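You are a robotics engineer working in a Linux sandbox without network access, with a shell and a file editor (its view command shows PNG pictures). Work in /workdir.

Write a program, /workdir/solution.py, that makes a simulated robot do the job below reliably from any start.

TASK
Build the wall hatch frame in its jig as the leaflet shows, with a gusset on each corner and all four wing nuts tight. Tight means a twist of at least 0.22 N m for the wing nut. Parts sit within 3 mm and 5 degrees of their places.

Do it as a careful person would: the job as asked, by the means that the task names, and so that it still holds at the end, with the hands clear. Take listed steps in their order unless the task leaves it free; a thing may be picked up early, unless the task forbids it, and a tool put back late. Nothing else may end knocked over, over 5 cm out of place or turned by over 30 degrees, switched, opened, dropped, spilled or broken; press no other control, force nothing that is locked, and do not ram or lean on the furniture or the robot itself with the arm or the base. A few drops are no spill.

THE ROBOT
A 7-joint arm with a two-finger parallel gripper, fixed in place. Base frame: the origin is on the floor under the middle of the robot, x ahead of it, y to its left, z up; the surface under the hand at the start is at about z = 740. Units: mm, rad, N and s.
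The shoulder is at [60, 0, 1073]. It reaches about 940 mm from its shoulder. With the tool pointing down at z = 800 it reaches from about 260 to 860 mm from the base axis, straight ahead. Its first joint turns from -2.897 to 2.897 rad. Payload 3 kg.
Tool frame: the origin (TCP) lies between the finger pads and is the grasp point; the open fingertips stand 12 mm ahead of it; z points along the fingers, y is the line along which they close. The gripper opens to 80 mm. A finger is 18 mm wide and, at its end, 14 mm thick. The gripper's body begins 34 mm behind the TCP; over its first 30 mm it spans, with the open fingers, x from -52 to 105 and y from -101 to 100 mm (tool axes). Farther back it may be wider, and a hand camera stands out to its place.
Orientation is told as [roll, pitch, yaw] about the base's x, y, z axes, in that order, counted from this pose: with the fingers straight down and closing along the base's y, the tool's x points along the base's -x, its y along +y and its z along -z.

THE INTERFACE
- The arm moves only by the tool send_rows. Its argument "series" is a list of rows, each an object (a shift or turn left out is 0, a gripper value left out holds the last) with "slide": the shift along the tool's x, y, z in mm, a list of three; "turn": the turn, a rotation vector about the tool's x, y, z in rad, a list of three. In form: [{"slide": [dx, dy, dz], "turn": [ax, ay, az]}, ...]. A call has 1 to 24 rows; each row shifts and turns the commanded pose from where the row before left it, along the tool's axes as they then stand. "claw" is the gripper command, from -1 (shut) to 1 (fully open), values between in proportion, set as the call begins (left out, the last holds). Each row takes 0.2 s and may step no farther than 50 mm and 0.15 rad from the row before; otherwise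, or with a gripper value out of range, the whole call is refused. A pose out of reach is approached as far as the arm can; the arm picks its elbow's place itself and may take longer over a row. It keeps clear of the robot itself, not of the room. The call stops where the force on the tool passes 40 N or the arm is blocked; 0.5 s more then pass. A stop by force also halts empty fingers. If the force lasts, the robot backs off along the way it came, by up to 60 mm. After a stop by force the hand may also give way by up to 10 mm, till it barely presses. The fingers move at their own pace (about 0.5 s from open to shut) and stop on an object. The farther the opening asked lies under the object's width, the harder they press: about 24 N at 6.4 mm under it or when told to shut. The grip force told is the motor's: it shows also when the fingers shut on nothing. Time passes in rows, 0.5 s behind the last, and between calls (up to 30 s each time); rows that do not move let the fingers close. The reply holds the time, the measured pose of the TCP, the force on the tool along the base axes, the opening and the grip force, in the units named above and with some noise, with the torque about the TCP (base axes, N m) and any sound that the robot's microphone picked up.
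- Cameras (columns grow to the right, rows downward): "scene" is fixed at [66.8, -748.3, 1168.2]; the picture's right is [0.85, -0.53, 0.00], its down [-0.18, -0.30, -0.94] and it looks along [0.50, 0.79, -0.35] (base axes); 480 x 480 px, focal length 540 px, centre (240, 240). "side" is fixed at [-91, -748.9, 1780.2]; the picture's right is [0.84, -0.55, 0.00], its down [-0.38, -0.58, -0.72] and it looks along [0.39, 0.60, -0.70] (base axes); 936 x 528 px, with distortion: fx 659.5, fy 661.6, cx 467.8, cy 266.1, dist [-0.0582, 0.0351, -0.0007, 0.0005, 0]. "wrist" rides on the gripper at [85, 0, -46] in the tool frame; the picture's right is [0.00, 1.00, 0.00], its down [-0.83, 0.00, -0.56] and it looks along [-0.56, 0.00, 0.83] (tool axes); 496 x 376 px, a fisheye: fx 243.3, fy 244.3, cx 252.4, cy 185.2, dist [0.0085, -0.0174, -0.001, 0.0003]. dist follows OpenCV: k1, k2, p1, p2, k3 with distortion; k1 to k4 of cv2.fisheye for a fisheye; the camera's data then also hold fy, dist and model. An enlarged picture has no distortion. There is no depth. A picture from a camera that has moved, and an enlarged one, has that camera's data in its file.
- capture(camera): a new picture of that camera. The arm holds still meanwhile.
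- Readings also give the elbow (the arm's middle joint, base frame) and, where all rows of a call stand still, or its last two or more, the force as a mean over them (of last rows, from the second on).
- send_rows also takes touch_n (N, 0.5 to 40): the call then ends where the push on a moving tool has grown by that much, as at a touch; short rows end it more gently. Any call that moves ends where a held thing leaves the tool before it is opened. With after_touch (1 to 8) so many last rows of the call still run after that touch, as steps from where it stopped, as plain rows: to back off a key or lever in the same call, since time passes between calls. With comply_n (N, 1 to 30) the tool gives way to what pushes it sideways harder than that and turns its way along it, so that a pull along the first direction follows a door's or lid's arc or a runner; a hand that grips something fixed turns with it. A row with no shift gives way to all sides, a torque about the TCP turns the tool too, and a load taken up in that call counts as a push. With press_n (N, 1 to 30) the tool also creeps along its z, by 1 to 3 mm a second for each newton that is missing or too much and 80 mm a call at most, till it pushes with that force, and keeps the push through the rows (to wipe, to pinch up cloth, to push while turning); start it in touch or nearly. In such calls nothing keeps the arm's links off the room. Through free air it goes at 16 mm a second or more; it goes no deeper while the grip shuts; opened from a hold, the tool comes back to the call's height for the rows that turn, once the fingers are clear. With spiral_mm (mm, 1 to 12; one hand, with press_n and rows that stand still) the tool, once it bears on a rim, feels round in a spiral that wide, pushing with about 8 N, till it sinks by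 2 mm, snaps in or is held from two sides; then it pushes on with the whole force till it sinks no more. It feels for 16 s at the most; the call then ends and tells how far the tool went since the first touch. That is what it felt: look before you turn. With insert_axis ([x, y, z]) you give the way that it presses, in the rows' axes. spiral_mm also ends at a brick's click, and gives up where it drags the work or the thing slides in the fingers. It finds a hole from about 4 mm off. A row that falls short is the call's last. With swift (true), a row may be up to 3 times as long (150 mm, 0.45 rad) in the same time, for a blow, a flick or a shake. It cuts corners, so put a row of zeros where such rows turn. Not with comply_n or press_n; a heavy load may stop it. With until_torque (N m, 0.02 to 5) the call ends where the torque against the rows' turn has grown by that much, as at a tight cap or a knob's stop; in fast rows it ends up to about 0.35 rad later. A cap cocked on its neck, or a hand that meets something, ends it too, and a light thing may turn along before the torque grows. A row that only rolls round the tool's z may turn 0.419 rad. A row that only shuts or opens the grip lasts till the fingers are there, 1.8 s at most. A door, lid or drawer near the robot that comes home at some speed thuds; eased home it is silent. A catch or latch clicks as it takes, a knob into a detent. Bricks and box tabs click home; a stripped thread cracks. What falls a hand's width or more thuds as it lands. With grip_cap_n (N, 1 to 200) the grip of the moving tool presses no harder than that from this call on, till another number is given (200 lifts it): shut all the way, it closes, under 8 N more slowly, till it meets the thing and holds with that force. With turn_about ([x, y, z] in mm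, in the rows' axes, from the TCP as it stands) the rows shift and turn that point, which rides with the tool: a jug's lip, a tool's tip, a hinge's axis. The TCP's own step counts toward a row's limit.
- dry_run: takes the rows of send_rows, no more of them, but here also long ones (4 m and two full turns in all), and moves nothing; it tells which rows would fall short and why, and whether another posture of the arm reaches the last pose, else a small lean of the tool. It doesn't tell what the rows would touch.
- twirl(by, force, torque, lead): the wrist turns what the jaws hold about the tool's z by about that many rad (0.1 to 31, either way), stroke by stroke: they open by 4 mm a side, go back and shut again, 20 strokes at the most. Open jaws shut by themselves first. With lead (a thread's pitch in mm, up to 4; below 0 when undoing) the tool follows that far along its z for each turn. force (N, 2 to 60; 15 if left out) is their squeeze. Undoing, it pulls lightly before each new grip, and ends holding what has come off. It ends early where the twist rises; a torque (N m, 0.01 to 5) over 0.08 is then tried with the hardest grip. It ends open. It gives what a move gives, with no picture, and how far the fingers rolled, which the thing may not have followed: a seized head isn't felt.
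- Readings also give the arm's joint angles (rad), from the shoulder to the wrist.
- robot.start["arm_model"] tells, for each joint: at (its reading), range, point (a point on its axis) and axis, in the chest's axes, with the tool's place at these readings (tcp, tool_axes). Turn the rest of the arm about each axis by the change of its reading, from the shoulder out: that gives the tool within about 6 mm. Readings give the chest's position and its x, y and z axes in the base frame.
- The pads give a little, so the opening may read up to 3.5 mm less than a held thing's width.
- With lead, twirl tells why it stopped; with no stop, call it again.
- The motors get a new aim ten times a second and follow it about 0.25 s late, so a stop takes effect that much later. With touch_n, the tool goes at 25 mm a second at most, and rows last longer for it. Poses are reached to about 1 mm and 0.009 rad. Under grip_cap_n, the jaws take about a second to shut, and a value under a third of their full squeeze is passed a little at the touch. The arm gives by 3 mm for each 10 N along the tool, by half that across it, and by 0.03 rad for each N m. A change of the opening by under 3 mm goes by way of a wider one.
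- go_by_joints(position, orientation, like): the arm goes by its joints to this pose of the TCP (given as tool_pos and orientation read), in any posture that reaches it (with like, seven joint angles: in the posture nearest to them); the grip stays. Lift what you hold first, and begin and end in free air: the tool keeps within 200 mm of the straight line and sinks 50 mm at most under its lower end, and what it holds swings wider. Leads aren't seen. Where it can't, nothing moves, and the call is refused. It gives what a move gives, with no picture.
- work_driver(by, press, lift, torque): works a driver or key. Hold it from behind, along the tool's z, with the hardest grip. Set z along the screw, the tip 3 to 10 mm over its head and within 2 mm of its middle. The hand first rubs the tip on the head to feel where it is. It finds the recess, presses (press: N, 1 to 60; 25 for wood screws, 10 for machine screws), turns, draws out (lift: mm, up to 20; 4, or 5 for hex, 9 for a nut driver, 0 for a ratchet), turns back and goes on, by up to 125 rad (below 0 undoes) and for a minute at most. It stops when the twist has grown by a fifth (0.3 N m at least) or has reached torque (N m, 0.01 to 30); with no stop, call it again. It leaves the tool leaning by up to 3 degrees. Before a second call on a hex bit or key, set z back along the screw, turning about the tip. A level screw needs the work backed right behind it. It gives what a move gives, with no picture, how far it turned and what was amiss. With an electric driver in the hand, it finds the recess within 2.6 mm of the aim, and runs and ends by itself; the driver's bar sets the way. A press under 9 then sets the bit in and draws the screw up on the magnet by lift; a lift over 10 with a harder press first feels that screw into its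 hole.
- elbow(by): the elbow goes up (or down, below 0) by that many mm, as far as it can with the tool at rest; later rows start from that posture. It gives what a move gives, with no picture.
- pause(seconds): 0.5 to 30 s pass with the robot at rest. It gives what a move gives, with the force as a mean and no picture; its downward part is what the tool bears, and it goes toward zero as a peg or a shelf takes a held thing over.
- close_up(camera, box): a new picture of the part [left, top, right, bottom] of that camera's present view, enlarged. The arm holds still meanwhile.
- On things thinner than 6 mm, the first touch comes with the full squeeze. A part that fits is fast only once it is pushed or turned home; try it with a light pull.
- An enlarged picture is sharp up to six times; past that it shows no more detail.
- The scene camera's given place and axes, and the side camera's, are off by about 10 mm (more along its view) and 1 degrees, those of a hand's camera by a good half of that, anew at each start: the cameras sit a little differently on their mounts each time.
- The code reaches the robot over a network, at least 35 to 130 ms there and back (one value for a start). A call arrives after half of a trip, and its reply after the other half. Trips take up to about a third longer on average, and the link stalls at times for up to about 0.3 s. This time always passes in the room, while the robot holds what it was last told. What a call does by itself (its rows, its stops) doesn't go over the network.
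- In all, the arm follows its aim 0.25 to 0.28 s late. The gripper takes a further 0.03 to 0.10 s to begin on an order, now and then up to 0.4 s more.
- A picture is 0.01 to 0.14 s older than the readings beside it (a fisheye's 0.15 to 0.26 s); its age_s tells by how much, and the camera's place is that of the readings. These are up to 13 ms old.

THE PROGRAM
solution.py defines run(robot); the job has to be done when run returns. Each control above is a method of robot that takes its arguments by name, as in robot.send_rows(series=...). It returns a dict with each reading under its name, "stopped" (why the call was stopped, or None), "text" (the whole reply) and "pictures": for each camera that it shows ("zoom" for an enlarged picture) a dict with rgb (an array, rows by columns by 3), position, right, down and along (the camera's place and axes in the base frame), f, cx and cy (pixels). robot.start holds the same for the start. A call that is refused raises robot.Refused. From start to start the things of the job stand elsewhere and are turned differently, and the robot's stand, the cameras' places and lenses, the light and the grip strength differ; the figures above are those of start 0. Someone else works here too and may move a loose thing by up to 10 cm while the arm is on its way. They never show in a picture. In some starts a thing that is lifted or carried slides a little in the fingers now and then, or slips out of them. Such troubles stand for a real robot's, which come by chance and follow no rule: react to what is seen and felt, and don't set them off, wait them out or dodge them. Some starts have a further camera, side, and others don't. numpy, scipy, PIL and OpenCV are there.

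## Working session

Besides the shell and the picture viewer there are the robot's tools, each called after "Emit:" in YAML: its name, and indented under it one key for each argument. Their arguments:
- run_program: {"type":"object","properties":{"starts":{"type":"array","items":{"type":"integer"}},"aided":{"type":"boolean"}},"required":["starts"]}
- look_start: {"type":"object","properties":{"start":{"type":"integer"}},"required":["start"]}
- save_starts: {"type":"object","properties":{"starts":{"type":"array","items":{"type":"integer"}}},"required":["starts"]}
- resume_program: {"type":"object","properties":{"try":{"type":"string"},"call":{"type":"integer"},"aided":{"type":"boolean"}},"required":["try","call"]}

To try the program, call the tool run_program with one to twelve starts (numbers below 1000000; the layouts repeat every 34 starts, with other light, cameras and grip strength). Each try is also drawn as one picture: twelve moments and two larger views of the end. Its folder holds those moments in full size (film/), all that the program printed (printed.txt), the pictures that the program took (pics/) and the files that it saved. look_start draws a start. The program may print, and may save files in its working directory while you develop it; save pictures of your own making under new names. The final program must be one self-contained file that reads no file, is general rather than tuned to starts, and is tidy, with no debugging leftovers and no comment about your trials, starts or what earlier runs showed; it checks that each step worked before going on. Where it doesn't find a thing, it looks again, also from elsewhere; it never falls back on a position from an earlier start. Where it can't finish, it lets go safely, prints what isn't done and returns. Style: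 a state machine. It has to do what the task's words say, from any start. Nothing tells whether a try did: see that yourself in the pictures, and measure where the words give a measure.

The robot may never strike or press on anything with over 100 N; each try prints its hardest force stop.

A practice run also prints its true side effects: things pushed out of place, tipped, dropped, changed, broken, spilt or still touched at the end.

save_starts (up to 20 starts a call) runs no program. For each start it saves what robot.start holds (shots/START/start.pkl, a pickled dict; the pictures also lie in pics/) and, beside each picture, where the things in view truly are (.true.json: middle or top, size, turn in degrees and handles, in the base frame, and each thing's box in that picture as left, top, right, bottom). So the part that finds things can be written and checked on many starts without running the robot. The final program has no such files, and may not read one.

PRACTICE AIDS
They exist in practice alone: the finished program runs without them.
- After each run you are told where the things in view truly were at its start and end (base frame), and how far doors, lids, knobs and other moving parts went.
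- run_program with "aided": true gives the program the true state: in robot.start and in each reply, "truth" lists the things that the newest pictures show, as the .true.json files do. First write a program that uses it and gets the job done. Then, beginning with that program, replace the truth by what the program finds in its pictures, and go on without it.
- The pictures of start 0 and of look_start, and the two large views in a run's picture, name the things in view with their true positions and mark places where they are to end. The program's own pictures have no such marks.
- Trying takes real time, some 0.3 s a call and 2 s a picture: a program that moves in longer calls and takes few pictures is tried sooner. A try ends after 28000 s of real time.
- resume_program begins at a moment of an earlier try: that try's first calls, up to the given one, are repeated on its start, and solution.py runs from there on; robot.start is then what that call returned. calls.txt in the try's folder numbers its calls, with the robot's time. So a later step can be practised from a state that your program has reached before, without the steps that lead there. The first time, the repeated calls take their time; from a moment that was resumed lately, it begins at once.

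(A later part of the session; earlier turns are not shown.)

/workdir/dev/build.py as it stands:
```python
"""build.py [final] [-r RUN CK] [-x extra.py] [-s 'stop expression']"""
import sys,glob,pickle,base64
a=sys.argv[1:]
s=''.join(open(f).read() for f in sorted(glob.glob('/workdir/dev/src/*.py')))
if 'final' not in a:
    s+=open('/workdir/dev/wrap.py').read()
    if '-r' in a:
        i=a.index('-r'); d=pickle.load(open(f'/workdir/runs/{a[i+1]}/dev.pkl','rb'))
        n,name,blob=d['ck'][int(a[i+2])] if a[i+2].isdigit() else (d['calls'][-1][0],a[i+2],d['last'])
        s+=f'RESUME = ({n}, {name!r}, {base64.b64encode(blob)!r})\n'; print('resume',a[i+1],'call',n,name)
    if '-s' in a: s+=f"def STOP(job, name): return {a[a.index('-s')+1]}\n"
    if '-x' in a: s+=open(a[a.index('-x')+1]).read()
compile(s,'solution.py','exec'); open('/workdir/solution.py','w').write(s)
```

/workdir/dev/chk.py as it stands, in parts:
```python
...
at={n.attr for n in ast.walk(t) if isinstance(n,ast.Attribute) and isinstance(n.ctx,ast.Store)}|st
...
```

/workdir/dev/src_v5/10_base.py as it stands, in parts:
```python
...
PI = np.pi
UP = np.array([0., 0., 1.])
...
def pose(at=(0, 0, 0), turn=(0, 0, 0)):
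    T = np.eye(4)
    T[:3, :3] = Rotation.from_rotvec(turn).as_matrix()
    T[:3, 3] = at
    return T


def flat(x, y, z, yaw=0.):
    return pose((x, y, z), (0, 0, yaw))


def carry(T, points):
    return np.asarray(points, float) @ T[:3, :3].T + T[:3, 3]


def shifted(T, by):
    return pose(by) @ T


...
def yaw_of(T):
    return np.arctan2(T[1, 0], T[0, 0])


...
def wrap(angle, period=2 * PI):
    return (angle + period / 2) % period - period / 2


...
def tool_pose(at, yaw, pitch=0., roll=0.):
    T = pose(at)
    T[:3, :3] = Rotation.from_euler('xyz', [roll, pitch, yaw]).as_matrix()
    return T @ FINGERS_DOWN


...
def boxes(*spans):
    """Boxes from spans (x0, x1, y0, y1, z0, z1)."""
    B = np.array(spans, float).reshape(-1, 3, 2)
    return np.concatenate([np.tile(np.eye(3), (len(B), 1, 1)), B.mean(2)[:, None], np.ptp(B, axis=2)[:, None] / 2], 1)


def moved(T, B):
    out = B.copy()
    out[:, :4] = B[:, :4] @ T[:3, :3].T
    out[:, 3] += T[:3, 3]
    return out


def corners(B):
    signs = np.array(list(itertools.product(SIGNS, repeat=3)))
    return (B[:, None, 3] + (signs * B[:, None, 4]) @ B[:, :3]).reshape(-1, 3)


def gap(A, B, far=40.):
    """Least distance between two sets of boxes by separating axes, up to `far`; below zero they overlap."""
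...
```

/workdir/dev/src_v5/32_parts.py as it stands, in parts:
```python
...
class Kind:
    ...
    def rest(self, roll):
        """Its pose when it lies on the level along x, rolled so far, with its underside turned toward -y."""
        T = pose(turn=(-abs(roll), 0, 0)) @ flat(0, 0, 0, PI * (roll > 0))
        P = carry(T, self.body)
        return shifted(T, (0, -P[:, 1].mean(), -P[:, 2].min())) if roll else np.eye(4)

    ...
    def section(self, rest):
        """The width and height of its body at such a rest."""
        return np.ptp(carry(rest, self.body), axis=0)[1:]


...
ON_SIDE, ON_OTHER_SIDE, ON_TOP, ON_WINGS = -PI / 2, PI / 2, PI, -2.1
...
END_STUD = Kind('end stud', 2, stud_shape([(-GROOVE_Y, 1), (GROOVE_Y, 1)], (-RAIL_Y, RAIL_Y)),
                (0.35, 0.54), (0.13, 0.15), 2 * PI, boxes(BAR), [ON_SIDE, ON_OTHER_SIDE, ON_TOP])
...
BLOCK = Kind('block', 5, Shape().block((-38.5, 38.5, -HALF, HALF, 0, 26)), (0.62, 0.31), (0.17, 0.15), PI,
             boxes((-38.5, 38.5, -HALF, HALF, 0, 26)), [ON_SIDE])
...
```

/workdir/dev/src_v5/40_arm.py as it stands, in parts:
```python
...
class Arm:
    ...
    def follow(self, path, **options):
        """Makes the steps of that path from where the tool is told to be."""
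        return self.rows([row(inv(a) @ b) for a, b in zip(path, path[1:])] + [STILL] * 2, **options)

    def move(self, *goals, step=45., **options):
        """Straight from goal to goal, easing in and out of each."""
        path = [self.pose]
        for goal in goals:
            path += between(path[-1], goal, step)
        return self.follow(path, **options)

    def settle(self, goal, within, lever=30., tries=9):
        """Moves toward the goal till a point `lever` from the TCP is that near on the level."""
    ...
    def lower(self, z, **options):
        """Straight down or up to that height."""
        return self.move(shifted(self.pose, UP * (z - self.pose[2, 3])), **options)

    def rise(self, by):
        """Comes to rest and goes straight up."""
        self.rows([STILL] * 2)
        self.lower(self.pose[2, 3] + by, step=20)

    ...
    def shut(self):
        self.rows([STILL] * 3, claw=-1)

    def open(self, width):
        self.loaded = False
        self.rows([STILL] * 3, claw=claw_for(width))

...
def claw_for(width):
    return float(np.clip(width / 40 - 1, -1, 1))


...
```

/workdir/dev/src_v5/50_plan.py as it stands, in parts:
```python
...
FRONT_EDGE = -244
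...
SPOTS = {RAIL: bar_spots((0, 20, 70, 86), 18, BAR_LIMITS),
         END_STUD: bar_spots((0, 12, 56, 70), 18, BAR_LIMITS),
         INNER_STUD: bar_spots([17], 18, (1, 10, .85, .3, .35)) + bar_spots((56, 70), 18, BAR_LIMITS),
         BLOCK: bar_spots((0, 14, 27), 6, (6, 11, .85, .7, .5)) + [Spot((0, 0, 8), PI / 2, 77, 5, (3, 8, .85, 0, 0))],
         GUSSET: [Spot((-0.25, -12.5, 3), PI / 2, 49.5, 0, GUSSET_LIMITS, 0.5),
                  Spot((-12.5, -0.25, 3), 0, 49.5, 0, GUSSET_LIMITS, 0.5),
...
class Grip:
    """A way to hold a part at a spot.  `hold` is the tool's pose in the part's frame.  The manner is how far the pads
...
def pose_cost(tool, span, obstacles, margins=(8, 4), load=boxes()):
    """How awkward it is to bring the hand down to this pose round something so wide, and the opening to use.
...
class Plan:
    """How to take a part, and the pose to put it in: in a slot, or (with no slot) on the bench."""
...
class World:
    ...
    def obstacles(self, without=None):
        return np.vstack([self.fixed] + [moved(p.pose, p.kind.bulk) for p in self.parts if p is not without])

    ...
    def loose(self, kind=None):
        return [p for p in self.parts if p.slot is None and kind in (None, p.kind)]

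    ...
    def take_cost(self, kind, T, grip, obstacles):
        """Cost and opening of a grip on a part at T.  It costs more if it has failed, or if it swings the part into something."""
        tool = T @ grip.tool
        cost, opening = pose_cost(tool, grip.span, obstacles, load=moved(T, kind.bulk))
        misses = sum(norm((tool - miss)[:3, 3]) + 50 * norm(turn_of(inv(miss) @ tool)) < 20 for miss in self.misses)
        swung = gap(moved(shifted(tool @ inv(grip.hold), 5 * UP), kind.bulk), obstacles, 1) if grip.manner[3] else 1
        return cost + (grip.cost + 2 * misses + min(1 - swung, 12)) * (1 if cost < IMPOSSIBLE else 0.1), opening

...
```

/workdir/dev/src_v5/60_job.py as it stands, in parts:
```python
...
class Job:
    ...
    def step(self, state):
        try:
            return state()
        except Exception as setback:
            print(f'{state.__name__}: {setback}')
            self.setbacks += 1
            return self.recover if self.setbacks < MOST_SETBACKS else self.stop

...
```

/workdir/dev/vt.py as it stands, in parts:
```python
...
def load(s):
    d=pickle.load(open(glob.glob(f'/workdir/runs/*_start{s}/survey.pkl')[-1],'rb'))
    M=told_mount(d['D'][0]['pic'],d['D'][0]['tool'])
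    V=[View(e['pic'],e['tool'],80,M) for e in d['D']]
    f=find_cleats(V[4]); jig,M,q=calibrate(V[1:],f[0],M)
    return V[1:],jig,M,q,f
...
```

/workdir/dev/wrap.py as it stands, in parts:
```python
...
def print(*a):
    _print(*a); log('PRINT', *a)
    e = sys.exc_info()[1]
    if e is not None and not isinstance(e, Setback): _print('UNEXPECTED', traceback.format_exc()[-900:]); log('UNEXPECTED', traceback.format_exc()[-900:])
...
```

```bash
cd /workdir/dev; cat wrap.py; head -50 ../runs/039_start26/log.txt | cut -c1-200; cat src/32_parts.py | head -80; python3 - <<'E'
import json,glob
f=sorted(glob.glob('/workdir/shots/3/**/*.true.json',recursive=True))
print(f)
print(json.dumps(json.load(open(f[0])))[:1500])
E
```

```text
# ======== development wrapper ========
import pickle, io, time, sys, base64, zlib, traceback
_T0 = time.time(); _LOG = []; _N = [0]; _CALLS = []; _K = {k.name: k for k in (*KINDS, LEAFLET)}; _PIC = [0]; _JOB = [None]
def log(*a):
    _LOG.append(' '.join(str(x) for x in a))
def _r(v, n=1):
    return '[' + ' '.join(f'{x:.{n}f}'.replace('0.', '.', int(abs(x) < .95)) for x in np.ravel(v)) + ']'
def _rel(T):
    j = _JOB[0]
    if j is None or j.jig is None: return _r(T[:3, 3])
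    return _r((inv(j.jig) @ T)[:3, 3])
def _ang(T):
    j = _JOB[0]; a = tool_angles(T if j is None or j.jig is None else inv(j.jig) @ T)
    return _r(a[::-1], 3)
class _Proxy:
    def __init__(s, robot):
        s._r = robot; s.start = robot.start; s.Refused = robot.Refused
    def __getattr__(s, name):
        def call(**kw):
            try:
                r = getattr(s._r, name)(**kw)
            except s.Refused as e:
                log('   REFUSED', name, e); raise
            _N[0] += 1
            k = {a: (round(b, 3) if isinstance(b, float) else b) for a, b in kw.items() if a not in ('series', 'camera', 'insert_axis')}
            if 'series' in kw: k['n'] = len(kw['series'])
            k = ' '.join(f'{a}={b}' for a, b in k.items())
            if 'tool_pos' in r:
                T = tool_pose(r['tool_pos'], *r['orientation'][::-1])
                extra = [l for l in r['text'].split('\n') if l.split(':')[0] not in r and l.strip() and l != r['stopped']]
                st = (r['stopped'] or '').replace('stopped in ', '').replace('the force on the tool changed by as much as was asked', 'TOUCH').split('; the commanded')[0]
                more = {a: b for a, b in r.items() if a not in ('stopped', 'text', 'time', 'tool_pos', 'orientation', 'contact_force', 'wrist_torque', 'width', 'finger_force', 'joint angles', 'elbow', 'chest position', 'chest axes', 'pictures', 'truth', 'mean force') and 'joints allow' not in a and 'stopped in' not in a}
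                log(f"  {_N[0]} {name.replace('send_rows', '')} {k} t{r['time']:.0f} {_rel(T)} o{_ang(T)} F{_r(r.get('mean force', r['contact_force']))} M{_r(r['wrist_torque'],2)} w{r['width']} q3 {r['joint angles'][2]:.2f}", st, *extra, more or '')
            elif name not in ('close_up',): log(f'  {_N[0]} {name} {k}', r['text'][:300])
            _CALLS.append((_N[0], name, kw, {a: b for a, b in r.items() if a != 'pictures'}))
            return r
        return call
class _P(pickle.Pickler):
    def persistent_id(s, o):
        if isinstance(o, Kind): return ('k', o.name)
        if isinstance(o, _Proxy): return ('r', 0)
        if isinstance(o, View): return ('n', 0)
        if isinstance(o, type) and globals().get(o.__name__) is o and o.__module__ == Job.__module__: return ('c', o.__name__)
def _dump(o):
    b = io.BytesIO(); _P(b).dump(o); return zlib.compress(b.getvalue())
def _load(b, robot):
    class U(pickle.Unpickler):
        def persistent_load(s, p):
            return {'k': lambda: _K[p[1]], 'r': lambda: robot, 'n': lambda: None, 'c': lambda: globals()[p[1]]}[p[0]]()
    return U(io.BytesIO(zlib.decompress(b))).load()
_LAST = [0]; _CK = []; _VIEWS = []; _FITS = []
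_look = Arm.look
def _look2(s, *a, **k):
    v = _look(s, *a, **k); v.n = _N[0]
    _VIEWS.append(dict(n=v.n, tool=v.tool, width=v.width, mount=s.mount, f=v.focal, c=v.centre + .5)); return v
Arm.look = _look2
_fit = fit
def fit(shape, T, views, *a, **k):
    U, share = _fit(shape, T, views, *a, **k)
    caller = sys._getframe(1).f_code.co_name
    if caller == 'rate': caller = sys._getframe(2).f_code.co_name
    _LAST[0] = share
    if caller not in ('candidates', '<lambda>', '<listcomp>', '<genexpr>', 'find_leaflet', 'survey', 'take_stock', 'look_in_hand', 'rated', 'search', 'breed') and views:
        d = inv(T) @ U; name = next((k.name for k in KINDS if k.shape is shape), 'other')
        j = _JOB[0].jig; l = inv(j) @ U
        log(f'   fit {name} view {views[-1].n} share {share:.2f} moved {_r(d[:3,3],2)} {_r(turn_of(d),3)} at {_r(l[:3,3],2)} {yaw_of(l):.3f}')
        _FITS.append((views[-1].n, name, U))
    return U, share
_lih = Job.look_in_hand
def _lih2(s):
    before = s.held; v, share = _lih(s); d = s.held @ inv(before); m = carry(s.held, s.plan.part.kind.inside.mean(0)) - carry(before, s.plan.part.kind.inside.mean(0))
    log(f'   hand {share:.2f} moved {_r(m,2)} {_r(turn_of(d),3)} view {v.n}'); _FITS.append((v.n, s.plan.part.kind.name, s.plan.part.pose)); return v, share
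Job.look_in_hand = _lih2
_ts = World.take_stock
def _ts2(s, kind, *a, **k):
    n = len(s.parts); m = s.missing(kind); _ts(s, kind, *a, **k)
    if m: log(f'   stock {kind.name} missing {m}->{s.missing(kind)}', *[_rel(p.pose) + f'{yaw_of(inv(s.jig) @ p.pose):.2f}' for p in s.parts[n:]])
World.take_stock = _ts2
_cf = World.confirm
def _cf2(s, kind, guess, views, white):
    T, m = _cf(s, kind, guess, views, white); L = inv(s.jig) @ T; _FITS.extend((v.n, kind.name, T) for v in views)
    log(f'   stray {kind.name} {_r(carry(L, kind.body.mean(0)),0)} y{yaw_of(L):.2f} p{-np.arcsin(L[2,0]):.2f} r{roll_of(L):.2f} m{m:.2f} {"flat" if s.settled(kind, T) is not None else "odd"} v{views[0].n if views else None}')
    return T, m
World.confirm = _cf2
DROP = None
_rows = Arm.rows
def _rows2(s, rows, **k):
    j = _JOB[0]
    if DROP and s.loaded and sys._getframe(3).f_code.co_name == 'bring':
        at = DROP(j)
        if at:
            at, tilt = at; at = max(1, min(at, len(rows) - 4)); w = s.width
            _rows(s, rows[:at], **k)
            if norm(tilt): _rows(s, [{'turn': [float(t) / 4 for t in tilt]}] * 4)
            log(f'   INJECTED {j.plan.part.kind.name} {_rel(s.pose)}'); s.loaded = False
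            _rows(s, [STILL] * 3, claw=claw_for(w + 12)); s.loaded = True
            return _rows(s, [STILL] * 4, claw=-1)
    return _rows(s, rows, **k)
Arm.rows = _rows2
_print = print
def print(*a):
    _print(*a); log('PRINT', *a)
    e = sys.exc_info()[1]
    if e is not None and not isinstance(e, Setback): _print('UNEXPECTED', traceback.format_exc()[-900:]); log('UNEXPECTED', traceback.format_exc()[-900:])
class _Stop(BaseException): pass
_step = Job.step
def _step2(s, state):
    name = state.__name__; p = getattr(s, 'plan', None)
    log(f'{len(_CK)}: {name} @{_N[0]}', (f'{p.part.kind.name} {_rel(p.part.pose)} -> {_rel(p.goal)} {"fit" if p.slot else "TIP" if isinstance(p.grip, Tipping) else "PARK"} grip {_r(p.grip.tool[:3,3])} w{getattr(p.grip, "width", 0):.0f} {_r(getattr(p.grip, "manner", 0),2)} open {p.opening:.0f} cost {p.cost:.1f}' if name == 'approach' else ''))
    _CK.append((_N[0], name, _dump(s.__dict__)))
    s.__dict__.setdefault('searches_made', 0)
    if not hasattr(s.arm, 'joints'): s.arm.joints = [0] * 7
    if STOP(s, name) or time.time() - _T0 > 3600: log('STOPPED'); raise _Stop
    t = time.process_time(); r = _step(s, state); t = time.process_time() - t
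    if t > 3: log(f'   cpu {t:.0f}')
    return r
Job.step = _step2
def run(robot):
    robot = _Proxy(robot); t0 = time.time()
    try:
        if RESUME:
            n, name, blob = RESUME; _N[0] = n
            job = Job.__new__(Job); job.__dict__.update(_load(base64.b64decode(blob), robot)); _JOB[0] = job
            robot.start = dict(robot.start); robot.start['pictures'] = {'wrist': dict(f=243.3, cx=252.4, cy=185.2, rgb=np.zeros((376, 496, 3)))}
            state = getattr(job, name)
        else:
            job = _JOB[0] = Job(robot); state = job.find_jig
        if TEST: TEST(job)
        else: job.run(state)
    except _Stop: pass
    except Exception: print(traceback.format_exc()[-900:])
    finally:
        open('log.txt', 'w').write('\n'.join(_LOG) + '\n')
        pickle.dump(dict(ck=_CK, calls=_CALLS, views=_VIEWS, fits=_FITS, last=_dump(_JOB[0].__dict__)), open('dev.pkl', 'wb'))
        print('calls', _N[0], 'real', round(time.time() - t0))
RESUME = TEST = None
def STOP(job, name): return False
0: find_jig @0 
  1  claw=1 n=12 t4 [410.9 462.9 1060.9] o[.000 .243 .920] F[.1 .1 .0] M[.01 -.04 -.02] w80.3 q3 0.03  
1: survey @2 
  3  claw=1 n=24 t10 [-9.4 73.2 207.4] o[-.002 .007 -1.625] F[.6 -.4 .0] M[.01 -.03 -.01] w80.3 q3 0.41  
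  4  claw=1 n=4 t11 [-10.7 81.5 200.2] o[.000 -.007 -1.435] F[.1 -.1 .1] M[.03 -.03 .02] w80.3 q3 0.44  
  6  claw=1 n=15 t15 [60.7 8.6 208.4] o[-.004 .100 -3.011] F[-.0 -.4 .0] M[-.02 -.04 -.02] w80.3 q3 0.15  
  8  claw=1 n=24 t20 [-97.0 -12.6 192.1] o[.000 -.099 .193] F[-.1 -.4 .8] M[-.02 .01 -.01] w80.3 q3 -0.23  
  9  claw=1 n=3 t22 [-101.0 -13.5 192.1] o[.000 -.100 .131] F[-.0 .2 -.6] M[.01 .00 .02] w80.3 q3 -0.24  
  11  claw=1 n=16 t26 [6.5 -51.6 211.8] o[-.002 .153 1.703] F[.0 -.1 .3] M[-.01 .01 .03] w80.3 q3 -0.05  
  13  claw=1 n=7 t28 [-71.1 -175.7 298.2] o[.002 .267 1.890] F[-.7 -.5 .2] M[-.02 .01 .01] w80.3 q3 0.07  
  15  claw=1 n=7 t30 [-212.8 -206.0 286.0] o[-.004 .126 2.171] F[-.1 .2 .2] M[.02 -.02 .02] w80.3 q3 0.22  
  17  claw=1 n=8 t33 [-201.1 -10.6 255.8] o[.005 -.101 2.004] F[.6 .3 .3] M[.00 .00 .03] w80.3 q3 0.08  
  19  claw=1 n=7 t35 [-54.1 -23.2 256.1] o[-.005 -.105 1.790] F[-.1 -.4 .0] M[.04 .02 -.02] w80.3 q3 0.01  
  21  claw=1 n=7 t37 [105.2 -27.3 255.1] o[.005 -.103 1.543] F[.1 -.3 .0] M[.00 .00 .00] w80.3 q3 -0.10  
  23  claw=1 n=7 t39 [263.6 -21.3 257.6] o[-.000 -.098 1.285] F[.1 -.1 .3] M[.01 .00 .00] w80.3 q3 -0.25  
  25  claw=1 n=7 t42 [283.0 -183.1 296.5] o[.002 .231 1.161] F[-.7 -.3 .1] M[-.03 -.01 .01] w80.3 q3 -0.30  
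  27  claw=1 n=7 t44 [105.9 -164.1 299.6] o[-.005 .318 1.522] F[.0 .1 .4] M[-.01 .00 .00] w80.3 q3 -0.10  
   stock block missing 5->0 [281.4 212.1 -12.0]2.85 [343.8 -48.0 -12.0]1.41 [392.2 -27.9 -12.0]1.53 [296.6 50.4 -12.0]1.61 [285.7 -182.7 -12.0]0.18
   stock gusset missing 4->0 [-9.5 -174.9 -12.0]2.12 [142.0 -153.7 -12.0]-1.86 [-119.5 -186.8 -12.0]1.98 [-201.2 -194.0 -12.0]3.05
   stock end stud missing 2->0 [-402.7 -40.6 -12.0]1.59 [-301.0 48.5 -12.0]1.60
   stock rail missing 2->0 [-214.7 31.1 -12.0]1.54 [-256.7 -25.0 -12.0]1.57
   stock inner stud missing 2->0 [256.7 14.7 -12.0]-1.57 [205.4 -40.2 -12.0]-1.62
   stock wing nut missing 4->0 [-299.0 -150.9 -12.0]1.48 [65.0 146.7 -12.0]1.85 [-340.4 -91.2 -12.0]2.89 [200.2 136.9 -12.0]2.71
   cpu 19
2: choose @28 
3: approach @28 rail [-214.7 31.1 -12.0] -> [.0 90.5 .0] fit grip [.0 .0 36.0] w19 [.00 6.00 .00 .00 .00] open 27 cost 3.5
  29  claw=-0.325 n=13 t68 [-213.4 31.4 87.6] o[.003 .001 1.535] F[-.1 .2 -.0] M[.01 .02 -.03] w26.9 q3 0.03  
   fit rail view 30 share 0.78 moved [-.52 .19 -.00] [.000 -.000 .001] at [-214.87 30.60 -12.00] 1.536
4: grasp @30 
  31  touch_n=4 n=6 t70 [-215.6 30.6 61.3] o[.003 .001 1.535] F[.1 .1 .2] M[.01 .00 -.01] w26.9 q3 0.03  
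  32  touch_n=4 n=7 t73 [-214.5 30.5 23.1] o[-.002 -.005 1.535] F[.0 .1 -.1] M[.04 .03 .03] w26.9 q3 0.02  
  33  claw=-1 n=3 t74 [-214.5 30.6 23.1] o[-.002 -.005 1.535] F[-.3 .1 -.1] M[.04 -.06 .02] w18.9 q3 0.02  
   hand 0.78 moved [.26 .00 .01] [.000 -.001 -.000] view 34
5: bring @34 
  35  n=21 t79 [.1 91.0 53.4] o[.002 -.002 -3.137] F[.1 .2 -1.4] M[.00 -.03 .00] w18.9 q3 0.27  
6: aim @35 
   hand 0.85 moved [-.12 -.00 .01] [-.000 .000 -.000] view 36
7: enter @36 
  37  n=3 t81 [-.3 90.1 48.8] o[.002 -.002 3.137] F[.0 -.2 -.8] M[-.04 .02 .00] w18.9 q3 0.26  
  38  n=3 t82 [-.2 90.2 48.5] o[.002 -.002 -3.137] F[.1 .4 -.8] M[-.02 -.02 -.02] w18.9 q3 0.27  
  39  touch_n=1.948 n=8 t84 [-.3 91.1 42.4] o[.002 -.003 -3.139] F[.6 -.6 -.1] M[.01 .07 .00] w18.9 q3 0.26 row 6: TOUCH 
  40  press_n=1.948 n=15 t88 [-.0 89.8 40.5] o[.002 -.012 -3.141] F[.5 -1.1 .9] M[.12 .09 .02] w18.9 q3 0.27  
8: press @40 
  41  touch_n=8 comply_n=1.5 n=6 t89 [.5 90.3 38.9] o[.002 -.010 -3.141] F[.4 -.9 1.2] M[.05 .04 .01] w18.9 q3 0.27 row 4: TOUCH 
  42  press_n=4.0 n=15 t93 [.5 90.7 38.8] o[.000 -.009 -3.141] F[-.5 -4.1 3.6] M[.04 .19 .00] w18.9 q3 0.27  
  43  press_n=8.0 n=15 t97 [.5 90.7 38.7] o[-.004 -.000 3.141] F[.6 -3.6 6.6] M[.08 .16 -.01] w18.9 q3 0.26  
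  44  n=6 t98 [-.8 90.9 45.7] o[-.004 .003 -3.141] F[-.0 .4 -1.0] M[.01 -.02 -.02] w18.9 q3 0.26  
9: aim @44 
   hand 0.91 moved [-.89 .00 .44] [.000 -.034 .000] view 45
10: enter @45 


# ---------------------------------------------------------------- the parts, and how to find them

class Kind:
    """A kind of part.  Its tint is log red/green and log green/blue, less those of the plate.  The first box
    of its bulk is its body; `falls` are the rolls about its length at which it can lie toppled."""

    def __init__(self, name, count, shape, tint, spread, period, bulk, falls=()):
        self.name, self.count, self.shape, self.period, self.bulk, self.falls = name, count, shape, period, bulk, falls
        self.tint, self.spread = np.float32(tint), np.float32(spread)
        self.inside = corners(shape.solid * np.array([1, 1, 1, 1, 0.5])[:, None])
        self.radius = norm(shape.edges[:, :2], axis=1).max()
        self.body = corners(bulk[:1])

    def rest(self, roll):
        """Its pose when it lies on the level along x, rolled so far, with its underside turned toward -y."""
        T = pose(turn=(-abs(roll), 0, 0)) @ flat(0, 0, 0, PI * (roll > 0))
        P = carry(T, self.body)
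        return shifted(T, (0, -P[:, 1].mean(), -P[:, 2].min())) if roll else np.eye(4)

    def nearest_rest(self, T):
        rolls = [s * roll for roll in (0, *self.falls) for s in SIGNS]
        return self.rest(min(rolls, key=lambda roll: abs(roll - roll_of(T))))

    def section(self, rest):
        """The width and height of its body at such a rest."""
        return np.ptp(carry(rest, self.body), axis=0)[1:]


BAR = (-100, 100, -HALF, HALF, 0, TALL)
ON_SIDE, ON_OTHER_SIDE, ON_TOP, ON_WINGS = -PI / 2, PI / 2, PI, -2.1
RAIL = Kind('rail', 2, rail_shape(), (0.11, 0.31), (0.07, 0.12), PI,
            boxes((-140, 140, -HALF, HALF, 0, TALL), *[(s * x - 4, s * x + 4, -4, 4, 0, z) for s in SIGNS
                                                      for x, z in ((END_X, BOLT_TOP), (DOWEL_X, 46))]), [ON_SIDE])
END_STUD = Kind('end stud', 2, stud_shape([(-GROOVE_Y, 1), (GROOVE_Y, 1)], (-RAIL_Y, RAIL_Y)),
                (0.35, 0.54), (0.13, 0.15), 2 * PI, boxes(BAR), [ON_SIDE, ON_OTHER_SIDE, ON_TOP])
INNER_STUD = Kind('inner stud', 2, stud_shape([(-GROOVE_Y, 1), (GROOVE_Y, 1), (0, -1)]),
                  (0.10, 0.29), (0.07, 0.12), 2 * PI, boxes(BAR), [ON_SIDE, ON_OTHER_SIDE, ON_TOP])
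BLOCK = Kind('block', 5, Shape().block((-38.5, 38.5, -HALF, HALF, 0, 26)), (0.62, 0.31), (0.17, 0.15), PI,
             boxes((-38.5, 38.5, -HALF, HALF, 0, 26)), [ON_SIDE])
GUSSET = Kind('gusset', 4, gusset_shape(), (0.24, 0.26), (0.08, 0.12), 2 * PI, gusset_shape().solid)
NUT = Kind('wing nut', 4, nut_shape(), (0.04, 0.08), (0.06, 0.09), PI,
           boxes((-6.8, 6.8, -6.8, 6.8, 0, 9), (-16.5, 16.5, -1.5, 1.5, 4, 18)), [ON_SIDE, ON_WINGS])
KINDS = RAIL, END_STUD, INNER_STUD, BLOCK, GUSSET, NUT            # in the leaflet's order
TURNED_OVER = {BLOCK: pose(26 * UP, (PI, 0, 0)), GUSSET: pose(GUSSET_THICK * UP, PI * unit(np.array([1, 1, 0])))}     # look the same
LEAFLET_LEAN = pose(turn=(-0.463, 0, 0))
LEAFLET = Kind('leaflet', 1, Shape(12).prism(carry(LEAFLET_LEAN, [(-210, 0, 0), (210, 0, 0), (210, 0, 297), (-210, 0, 297)]),
                                             (0, 1, 0), 0).fill((-210, 210, 0, 8, -1, 1)),
               (0.02, 0.04), (0.06, 0.1), 2 * PI, moved(LEAFLET_LEAN, boxes((-213, 213, -1, 30, 0, 300))))


def tint_of(colours):
    return np.log(colours) @ np.float32([[1, 0], [-1, 1], [0, -1]])


def likeness(kind, tints):
    return np.exp(-np.square((tints - kind.tint) / kind.spread).sum(-1))


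def tint_share(kind, T, views, others, white):
    """How much of the part, if it is at T, shows its colour."""
    P, shares = carry(T, kind.inside), [np.zeros(1)]
    for view in views:
        shown = view.shows(P) & ~hidden(others, view.eye, P)
        shares.append(likeness(kind, tint_of(view.sample(view.pixels(P[None]))[0]) - white)[shown])
    return np.concatenate(shares).mean()


def plan_maps(kind, views, points, white):
    """The views laid over each other on a level grid: its edges by doubled direction, and where the colour fits."""
    total, weights = np.zeros((*points.shape[:2], 3), np.float32), 0.05
    for view in views:
        colours = view.sample(view.pixels(points))
        weight = view.shows(points) * np.square(unit(view.eye - points)[..., 2:3].clip(0))[..., 0] ** 2
        dy, dx = np.gradient(np.log(colours), axis=(0, 1))
        edges = np.stack([(dx * dx - dy * dy).sum(2), (2 * dx * dy).sum(2)], -1)
        edges /= (dx * dx + dy * dy).sum(2, keepdims=True) + 0.004
        total += weight[..., None] * np.dstack([edges, likeness(kind, tint_of(colours) - white)])
        weights = weights + weight
['/workdir/shots/3/pics/000_scene.true.json', '/workdir/shots/3/pics/000_side.true.json', '/workdir/shots/3/pics/000_wrist.true.json']
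{"time_s": 0.0, "things": [{"name": "notched rail", "centre": [264.0, 528.0, 768.0], "size": [280.0, 19.0, 57.0], "yaw": 38.0, "tilt": 0, "foot_top_z": [740.0, 797.0], "box": [142, 228, 256, 271]}, {"name": "drilled end stud", "centre": [228.0, 643.0, 759.0], "size": [200.0, 19.0, 38.0], "yaw": 46.0, "tilt": 0, "foot_top_z": [740.0, 778.0], "box": [162, 217, 236, 241]}, {"name": "grooved inner stud", "centre": [610.0, 416.0, 759.0], "size": [200.0, 19.0, 38.0], "yaw": -47.0, "tilt": 0, "foot_top_z": [740.0, 778.0], "box": [315, 261, 384, 309]}, {"name": "notched rail", "centre": [199.0, 548.0, 768.0], "size": [280.0, 19.0, 57.0], "yaw": 42.0, "tilt": 0, "foot_top_z": [740.0, 797.0], "box": [120, 221, 231, 267]}, {"name": "drilled end stud", "centre": [217.0, 736.0, 759.0], "size": [200.0, 19.0, 38.0], "yaw": 54.0, "tilt": 0, "foot_top_z": [740.0, 778.0], "box": [173, 204, 237, 229]}, {"name": "grooved inner stud", "centre": [606.0, 235.0, 759.0], "size": [200.0, 19.0, 38.0], "yaw": 45.0, "tilt": 0, "foot_top_z": [740.0, 778.0], "box": [290, 306, 382, 354]}, {"name": "short blocking piece", "centre": [478.0, 90.0, 753.0], "size": [77.0, 19.0, 26.0], "yaw": 51.0, "tilt": 0, "foot_top_z": [740.0, 766.0], "box": [231, 352, 273, 385]}, {"name": "short blocking piece", "centre": [558.0, 88.0, 753.0], "size": [77.0, 19.0, 26.0], "yaw": 36.0, "tilt": 0, "foot_top_z": [740.0, 766.0], "box": [276, 360, 323, 389]}, {"name": "short blocking piece", "centre": [530.0, 258.0, 753.0], "size"
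```

```bash
cd /workdir/dev; diff -r src src_v5 && echo same; ls ../runs | tail -3
```

```text
same
040_start364
040_start365
040_start370
```

```bash
cd /workdir/dev; cat > x9.py <<'E'
VARIANTS = [(5, .65, 2.5, 0), (3, .65, 2.5, 0), (3, .5, 2.5, 0), (3, .5, 2.5, 3), (5, .5, 2.5, 3), (1.5, .5, 2.5, 0)]
def way_of(kind, flip, inside, end, extra):
    side = kind.rest(ON_SIDE); width, height = kind.section(side)
    opening = np.hypot(width - inside, height) + 2
    lean = np.arcsin(min(15, height - 4) / (opening + 14))
    hand = pose(turn=(-lean, 0, 0)) @ tool_pose((0, opening / 2, 12), flip)
    def rolled(angle):
        edge = pose((0, -width / 2, 0)); return edge @ pose(turn=(angle, 0, 0)) @ inv(edge)
    tips = [carry(rolled(a), (0, inside - width / 2, height)) - UP * extra * a / end for a in np.linspace(0, end, 8)]
    tips += [tips[-1] + s * width * np.array([0, -0.95, 0.8]) for s in np.linspace(0.1, 1, 11)]
    return opening, [shifted(hand, t) for t in tips]
def until(job, state, *names):
    while state and state.__name__ not in names: state = job.step(state)
    return state
def TEST(job):
    until(job, job.find_jig, 'choose')
    W, arm = job.world, job.arm; z0 = W.bench[2, 3]
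    seed = int(abs(arm.robot.start['tool_pos'][0]) * 10)
    kind = (END_STUD, BLOCK, END_STUD)[seed % 3]; word = {END_STUD: 'end stud', BLOCK: 'block'}[kind]
    best = None
    for part in W.loose(kind):
        for f in 0, PI:
            g = Grip(next(s for s in SPOTS[kind] if s.at[0] == 0 and s.yaw == 0), f, (0, 0, 0, 0, 0))
            c, o = W.take_cost(kind, part.pose, g, W.obstacles(part))
            if best is None or c < best[0]: best = c, o, g, part
    c, o, grip, part = best
    if c > 50: print('no grip'); return
    obs = W.obstacles(part); places = []
    for x in range(-330, 331, 30):
        for y in range(-180, 100, 30):
            for yaw in np.arange(4) * PI / 4:
                F = W.bench @ flat(x, y, 0, yaw)
                L = 100 if kind is END_STUD else 40
                room = gap(moved(F, boxes((-L, L, -55, 55, 1, 40))), obs[1:], 40)
                if room > 3 and carry(inv(W.bench), corners(moved(F, boxes((-L, L, -55, 55, 1, 40)))))[:, 1].min() > FRONT_EDGE:
                    places.append((room, F))
    places = [F for r, F in sorted(places, key=first, reverse=True)[:40]] + [W.jig]
    home = None
    for F in places:
        for f in 0, PI:
            G = F @ flat(0, 0, 0, f)
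            if home is None and all(pose_cost(G @ flat(0, y, 0) @ grip.hold, 50, obs, [4])[0] < 8 for y in (-30, 30)): home = G
    if home is None: print('no place'); return
    z0 = home[2, 3]
    print(kind.name, 'on', 'plate' if z0 > W.bench[2, 3] + 5 else 'bench')
    job.plan = Plan(part, grip, o, home, None, 0)
    if until(job, job.approach, 'choose', 'set_down').__name__ != 'set_down': return
    def seen():
        r = arm.robot.capture(camera='wrist')
        t = min((t for t in r['truth'] if word in t['name']), key=lambda t: norm(np.array(t['centre'][:2]) - arm.pose[:2, 3]))
        yaw = np.radians(t['yaw']); yaw += PI * (abs(wrap(yaw - yaw_of(home))) > PI / 2)
        return flat(*t['centre'][:2], z0, yaw), t
    hy = yaw_of(home @ grip.hold); out = []; i = seed
    while time.time() - _T0 < 420:
        arm.move(shifted(home @ grip.hold, 22 * UP))
        arm.move(pose(arm.pose[:3, 3]) @ pose(turn=home[:3, 0] * (-0.6 if kind is END_STUD else -0.8)) @ shifted(arm.pose, -arm.pose[:3, 3]))
        arm.open(50); arm.move(shifted(home @ grip.hold, 60 * UP))
        while time.time() - _T0 < 420:
            F, t = seen()
            if abs(t['centre'][2] - z0 - 9.5) > 3 or norm((F - home)[:2, 3]) > 90: break
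            i += 1; inside, end, press, extra = v = VARIANTS[i % len(VARIANTS)]
            turn = 0 if (inv(home) @ F)[1, 3] > 0 else PI
            opening, path = way_of(kind, (grip.flip + turn) % (2 * PI), inside, end, extra)
            over = shifted(F @ flat(0, 0, 0, turn) @ path[0], 8 * UP)
            arm.move(shifted(over, 20 * UP), over, claw=claw_for(opening)); arm.settle(over, 0.7)
            arm.lower(over[2, 3] - 10, step=2, touch_n=2.5); arm.lower(arm.pose[2, 3] - press); f = arm.force[2]
            arm.follow(path); arm.rise(50)
            F2, t2 = seen(); d = inv(F @ flat(0, 0, 0, turn)) @ F2
            print(f"v{i % len(VARIANTS)} {'UP' if t2['centre'][2] - z0 > 12 else 'no'} t{t2['tilt']} dy{d[1, 3]:.0f} F{f:.0f}", )
        if norm((F - home)[:2, 3]) > 90 or time.time() - _T0 > 420: break
        tool = F @ grip.hold
        arm.move(shifted(tool, 40 * UP), tool, claw=claw_for(40)); arm.shut(); arm.move(shifted(tool, 22 * UP))
E
python3 build.py -x x9.py && python3 chk.py
```

```text
undefined set()
attrs set()
unused {'persistent_load', '_PIC', 'persistent_id'}
```

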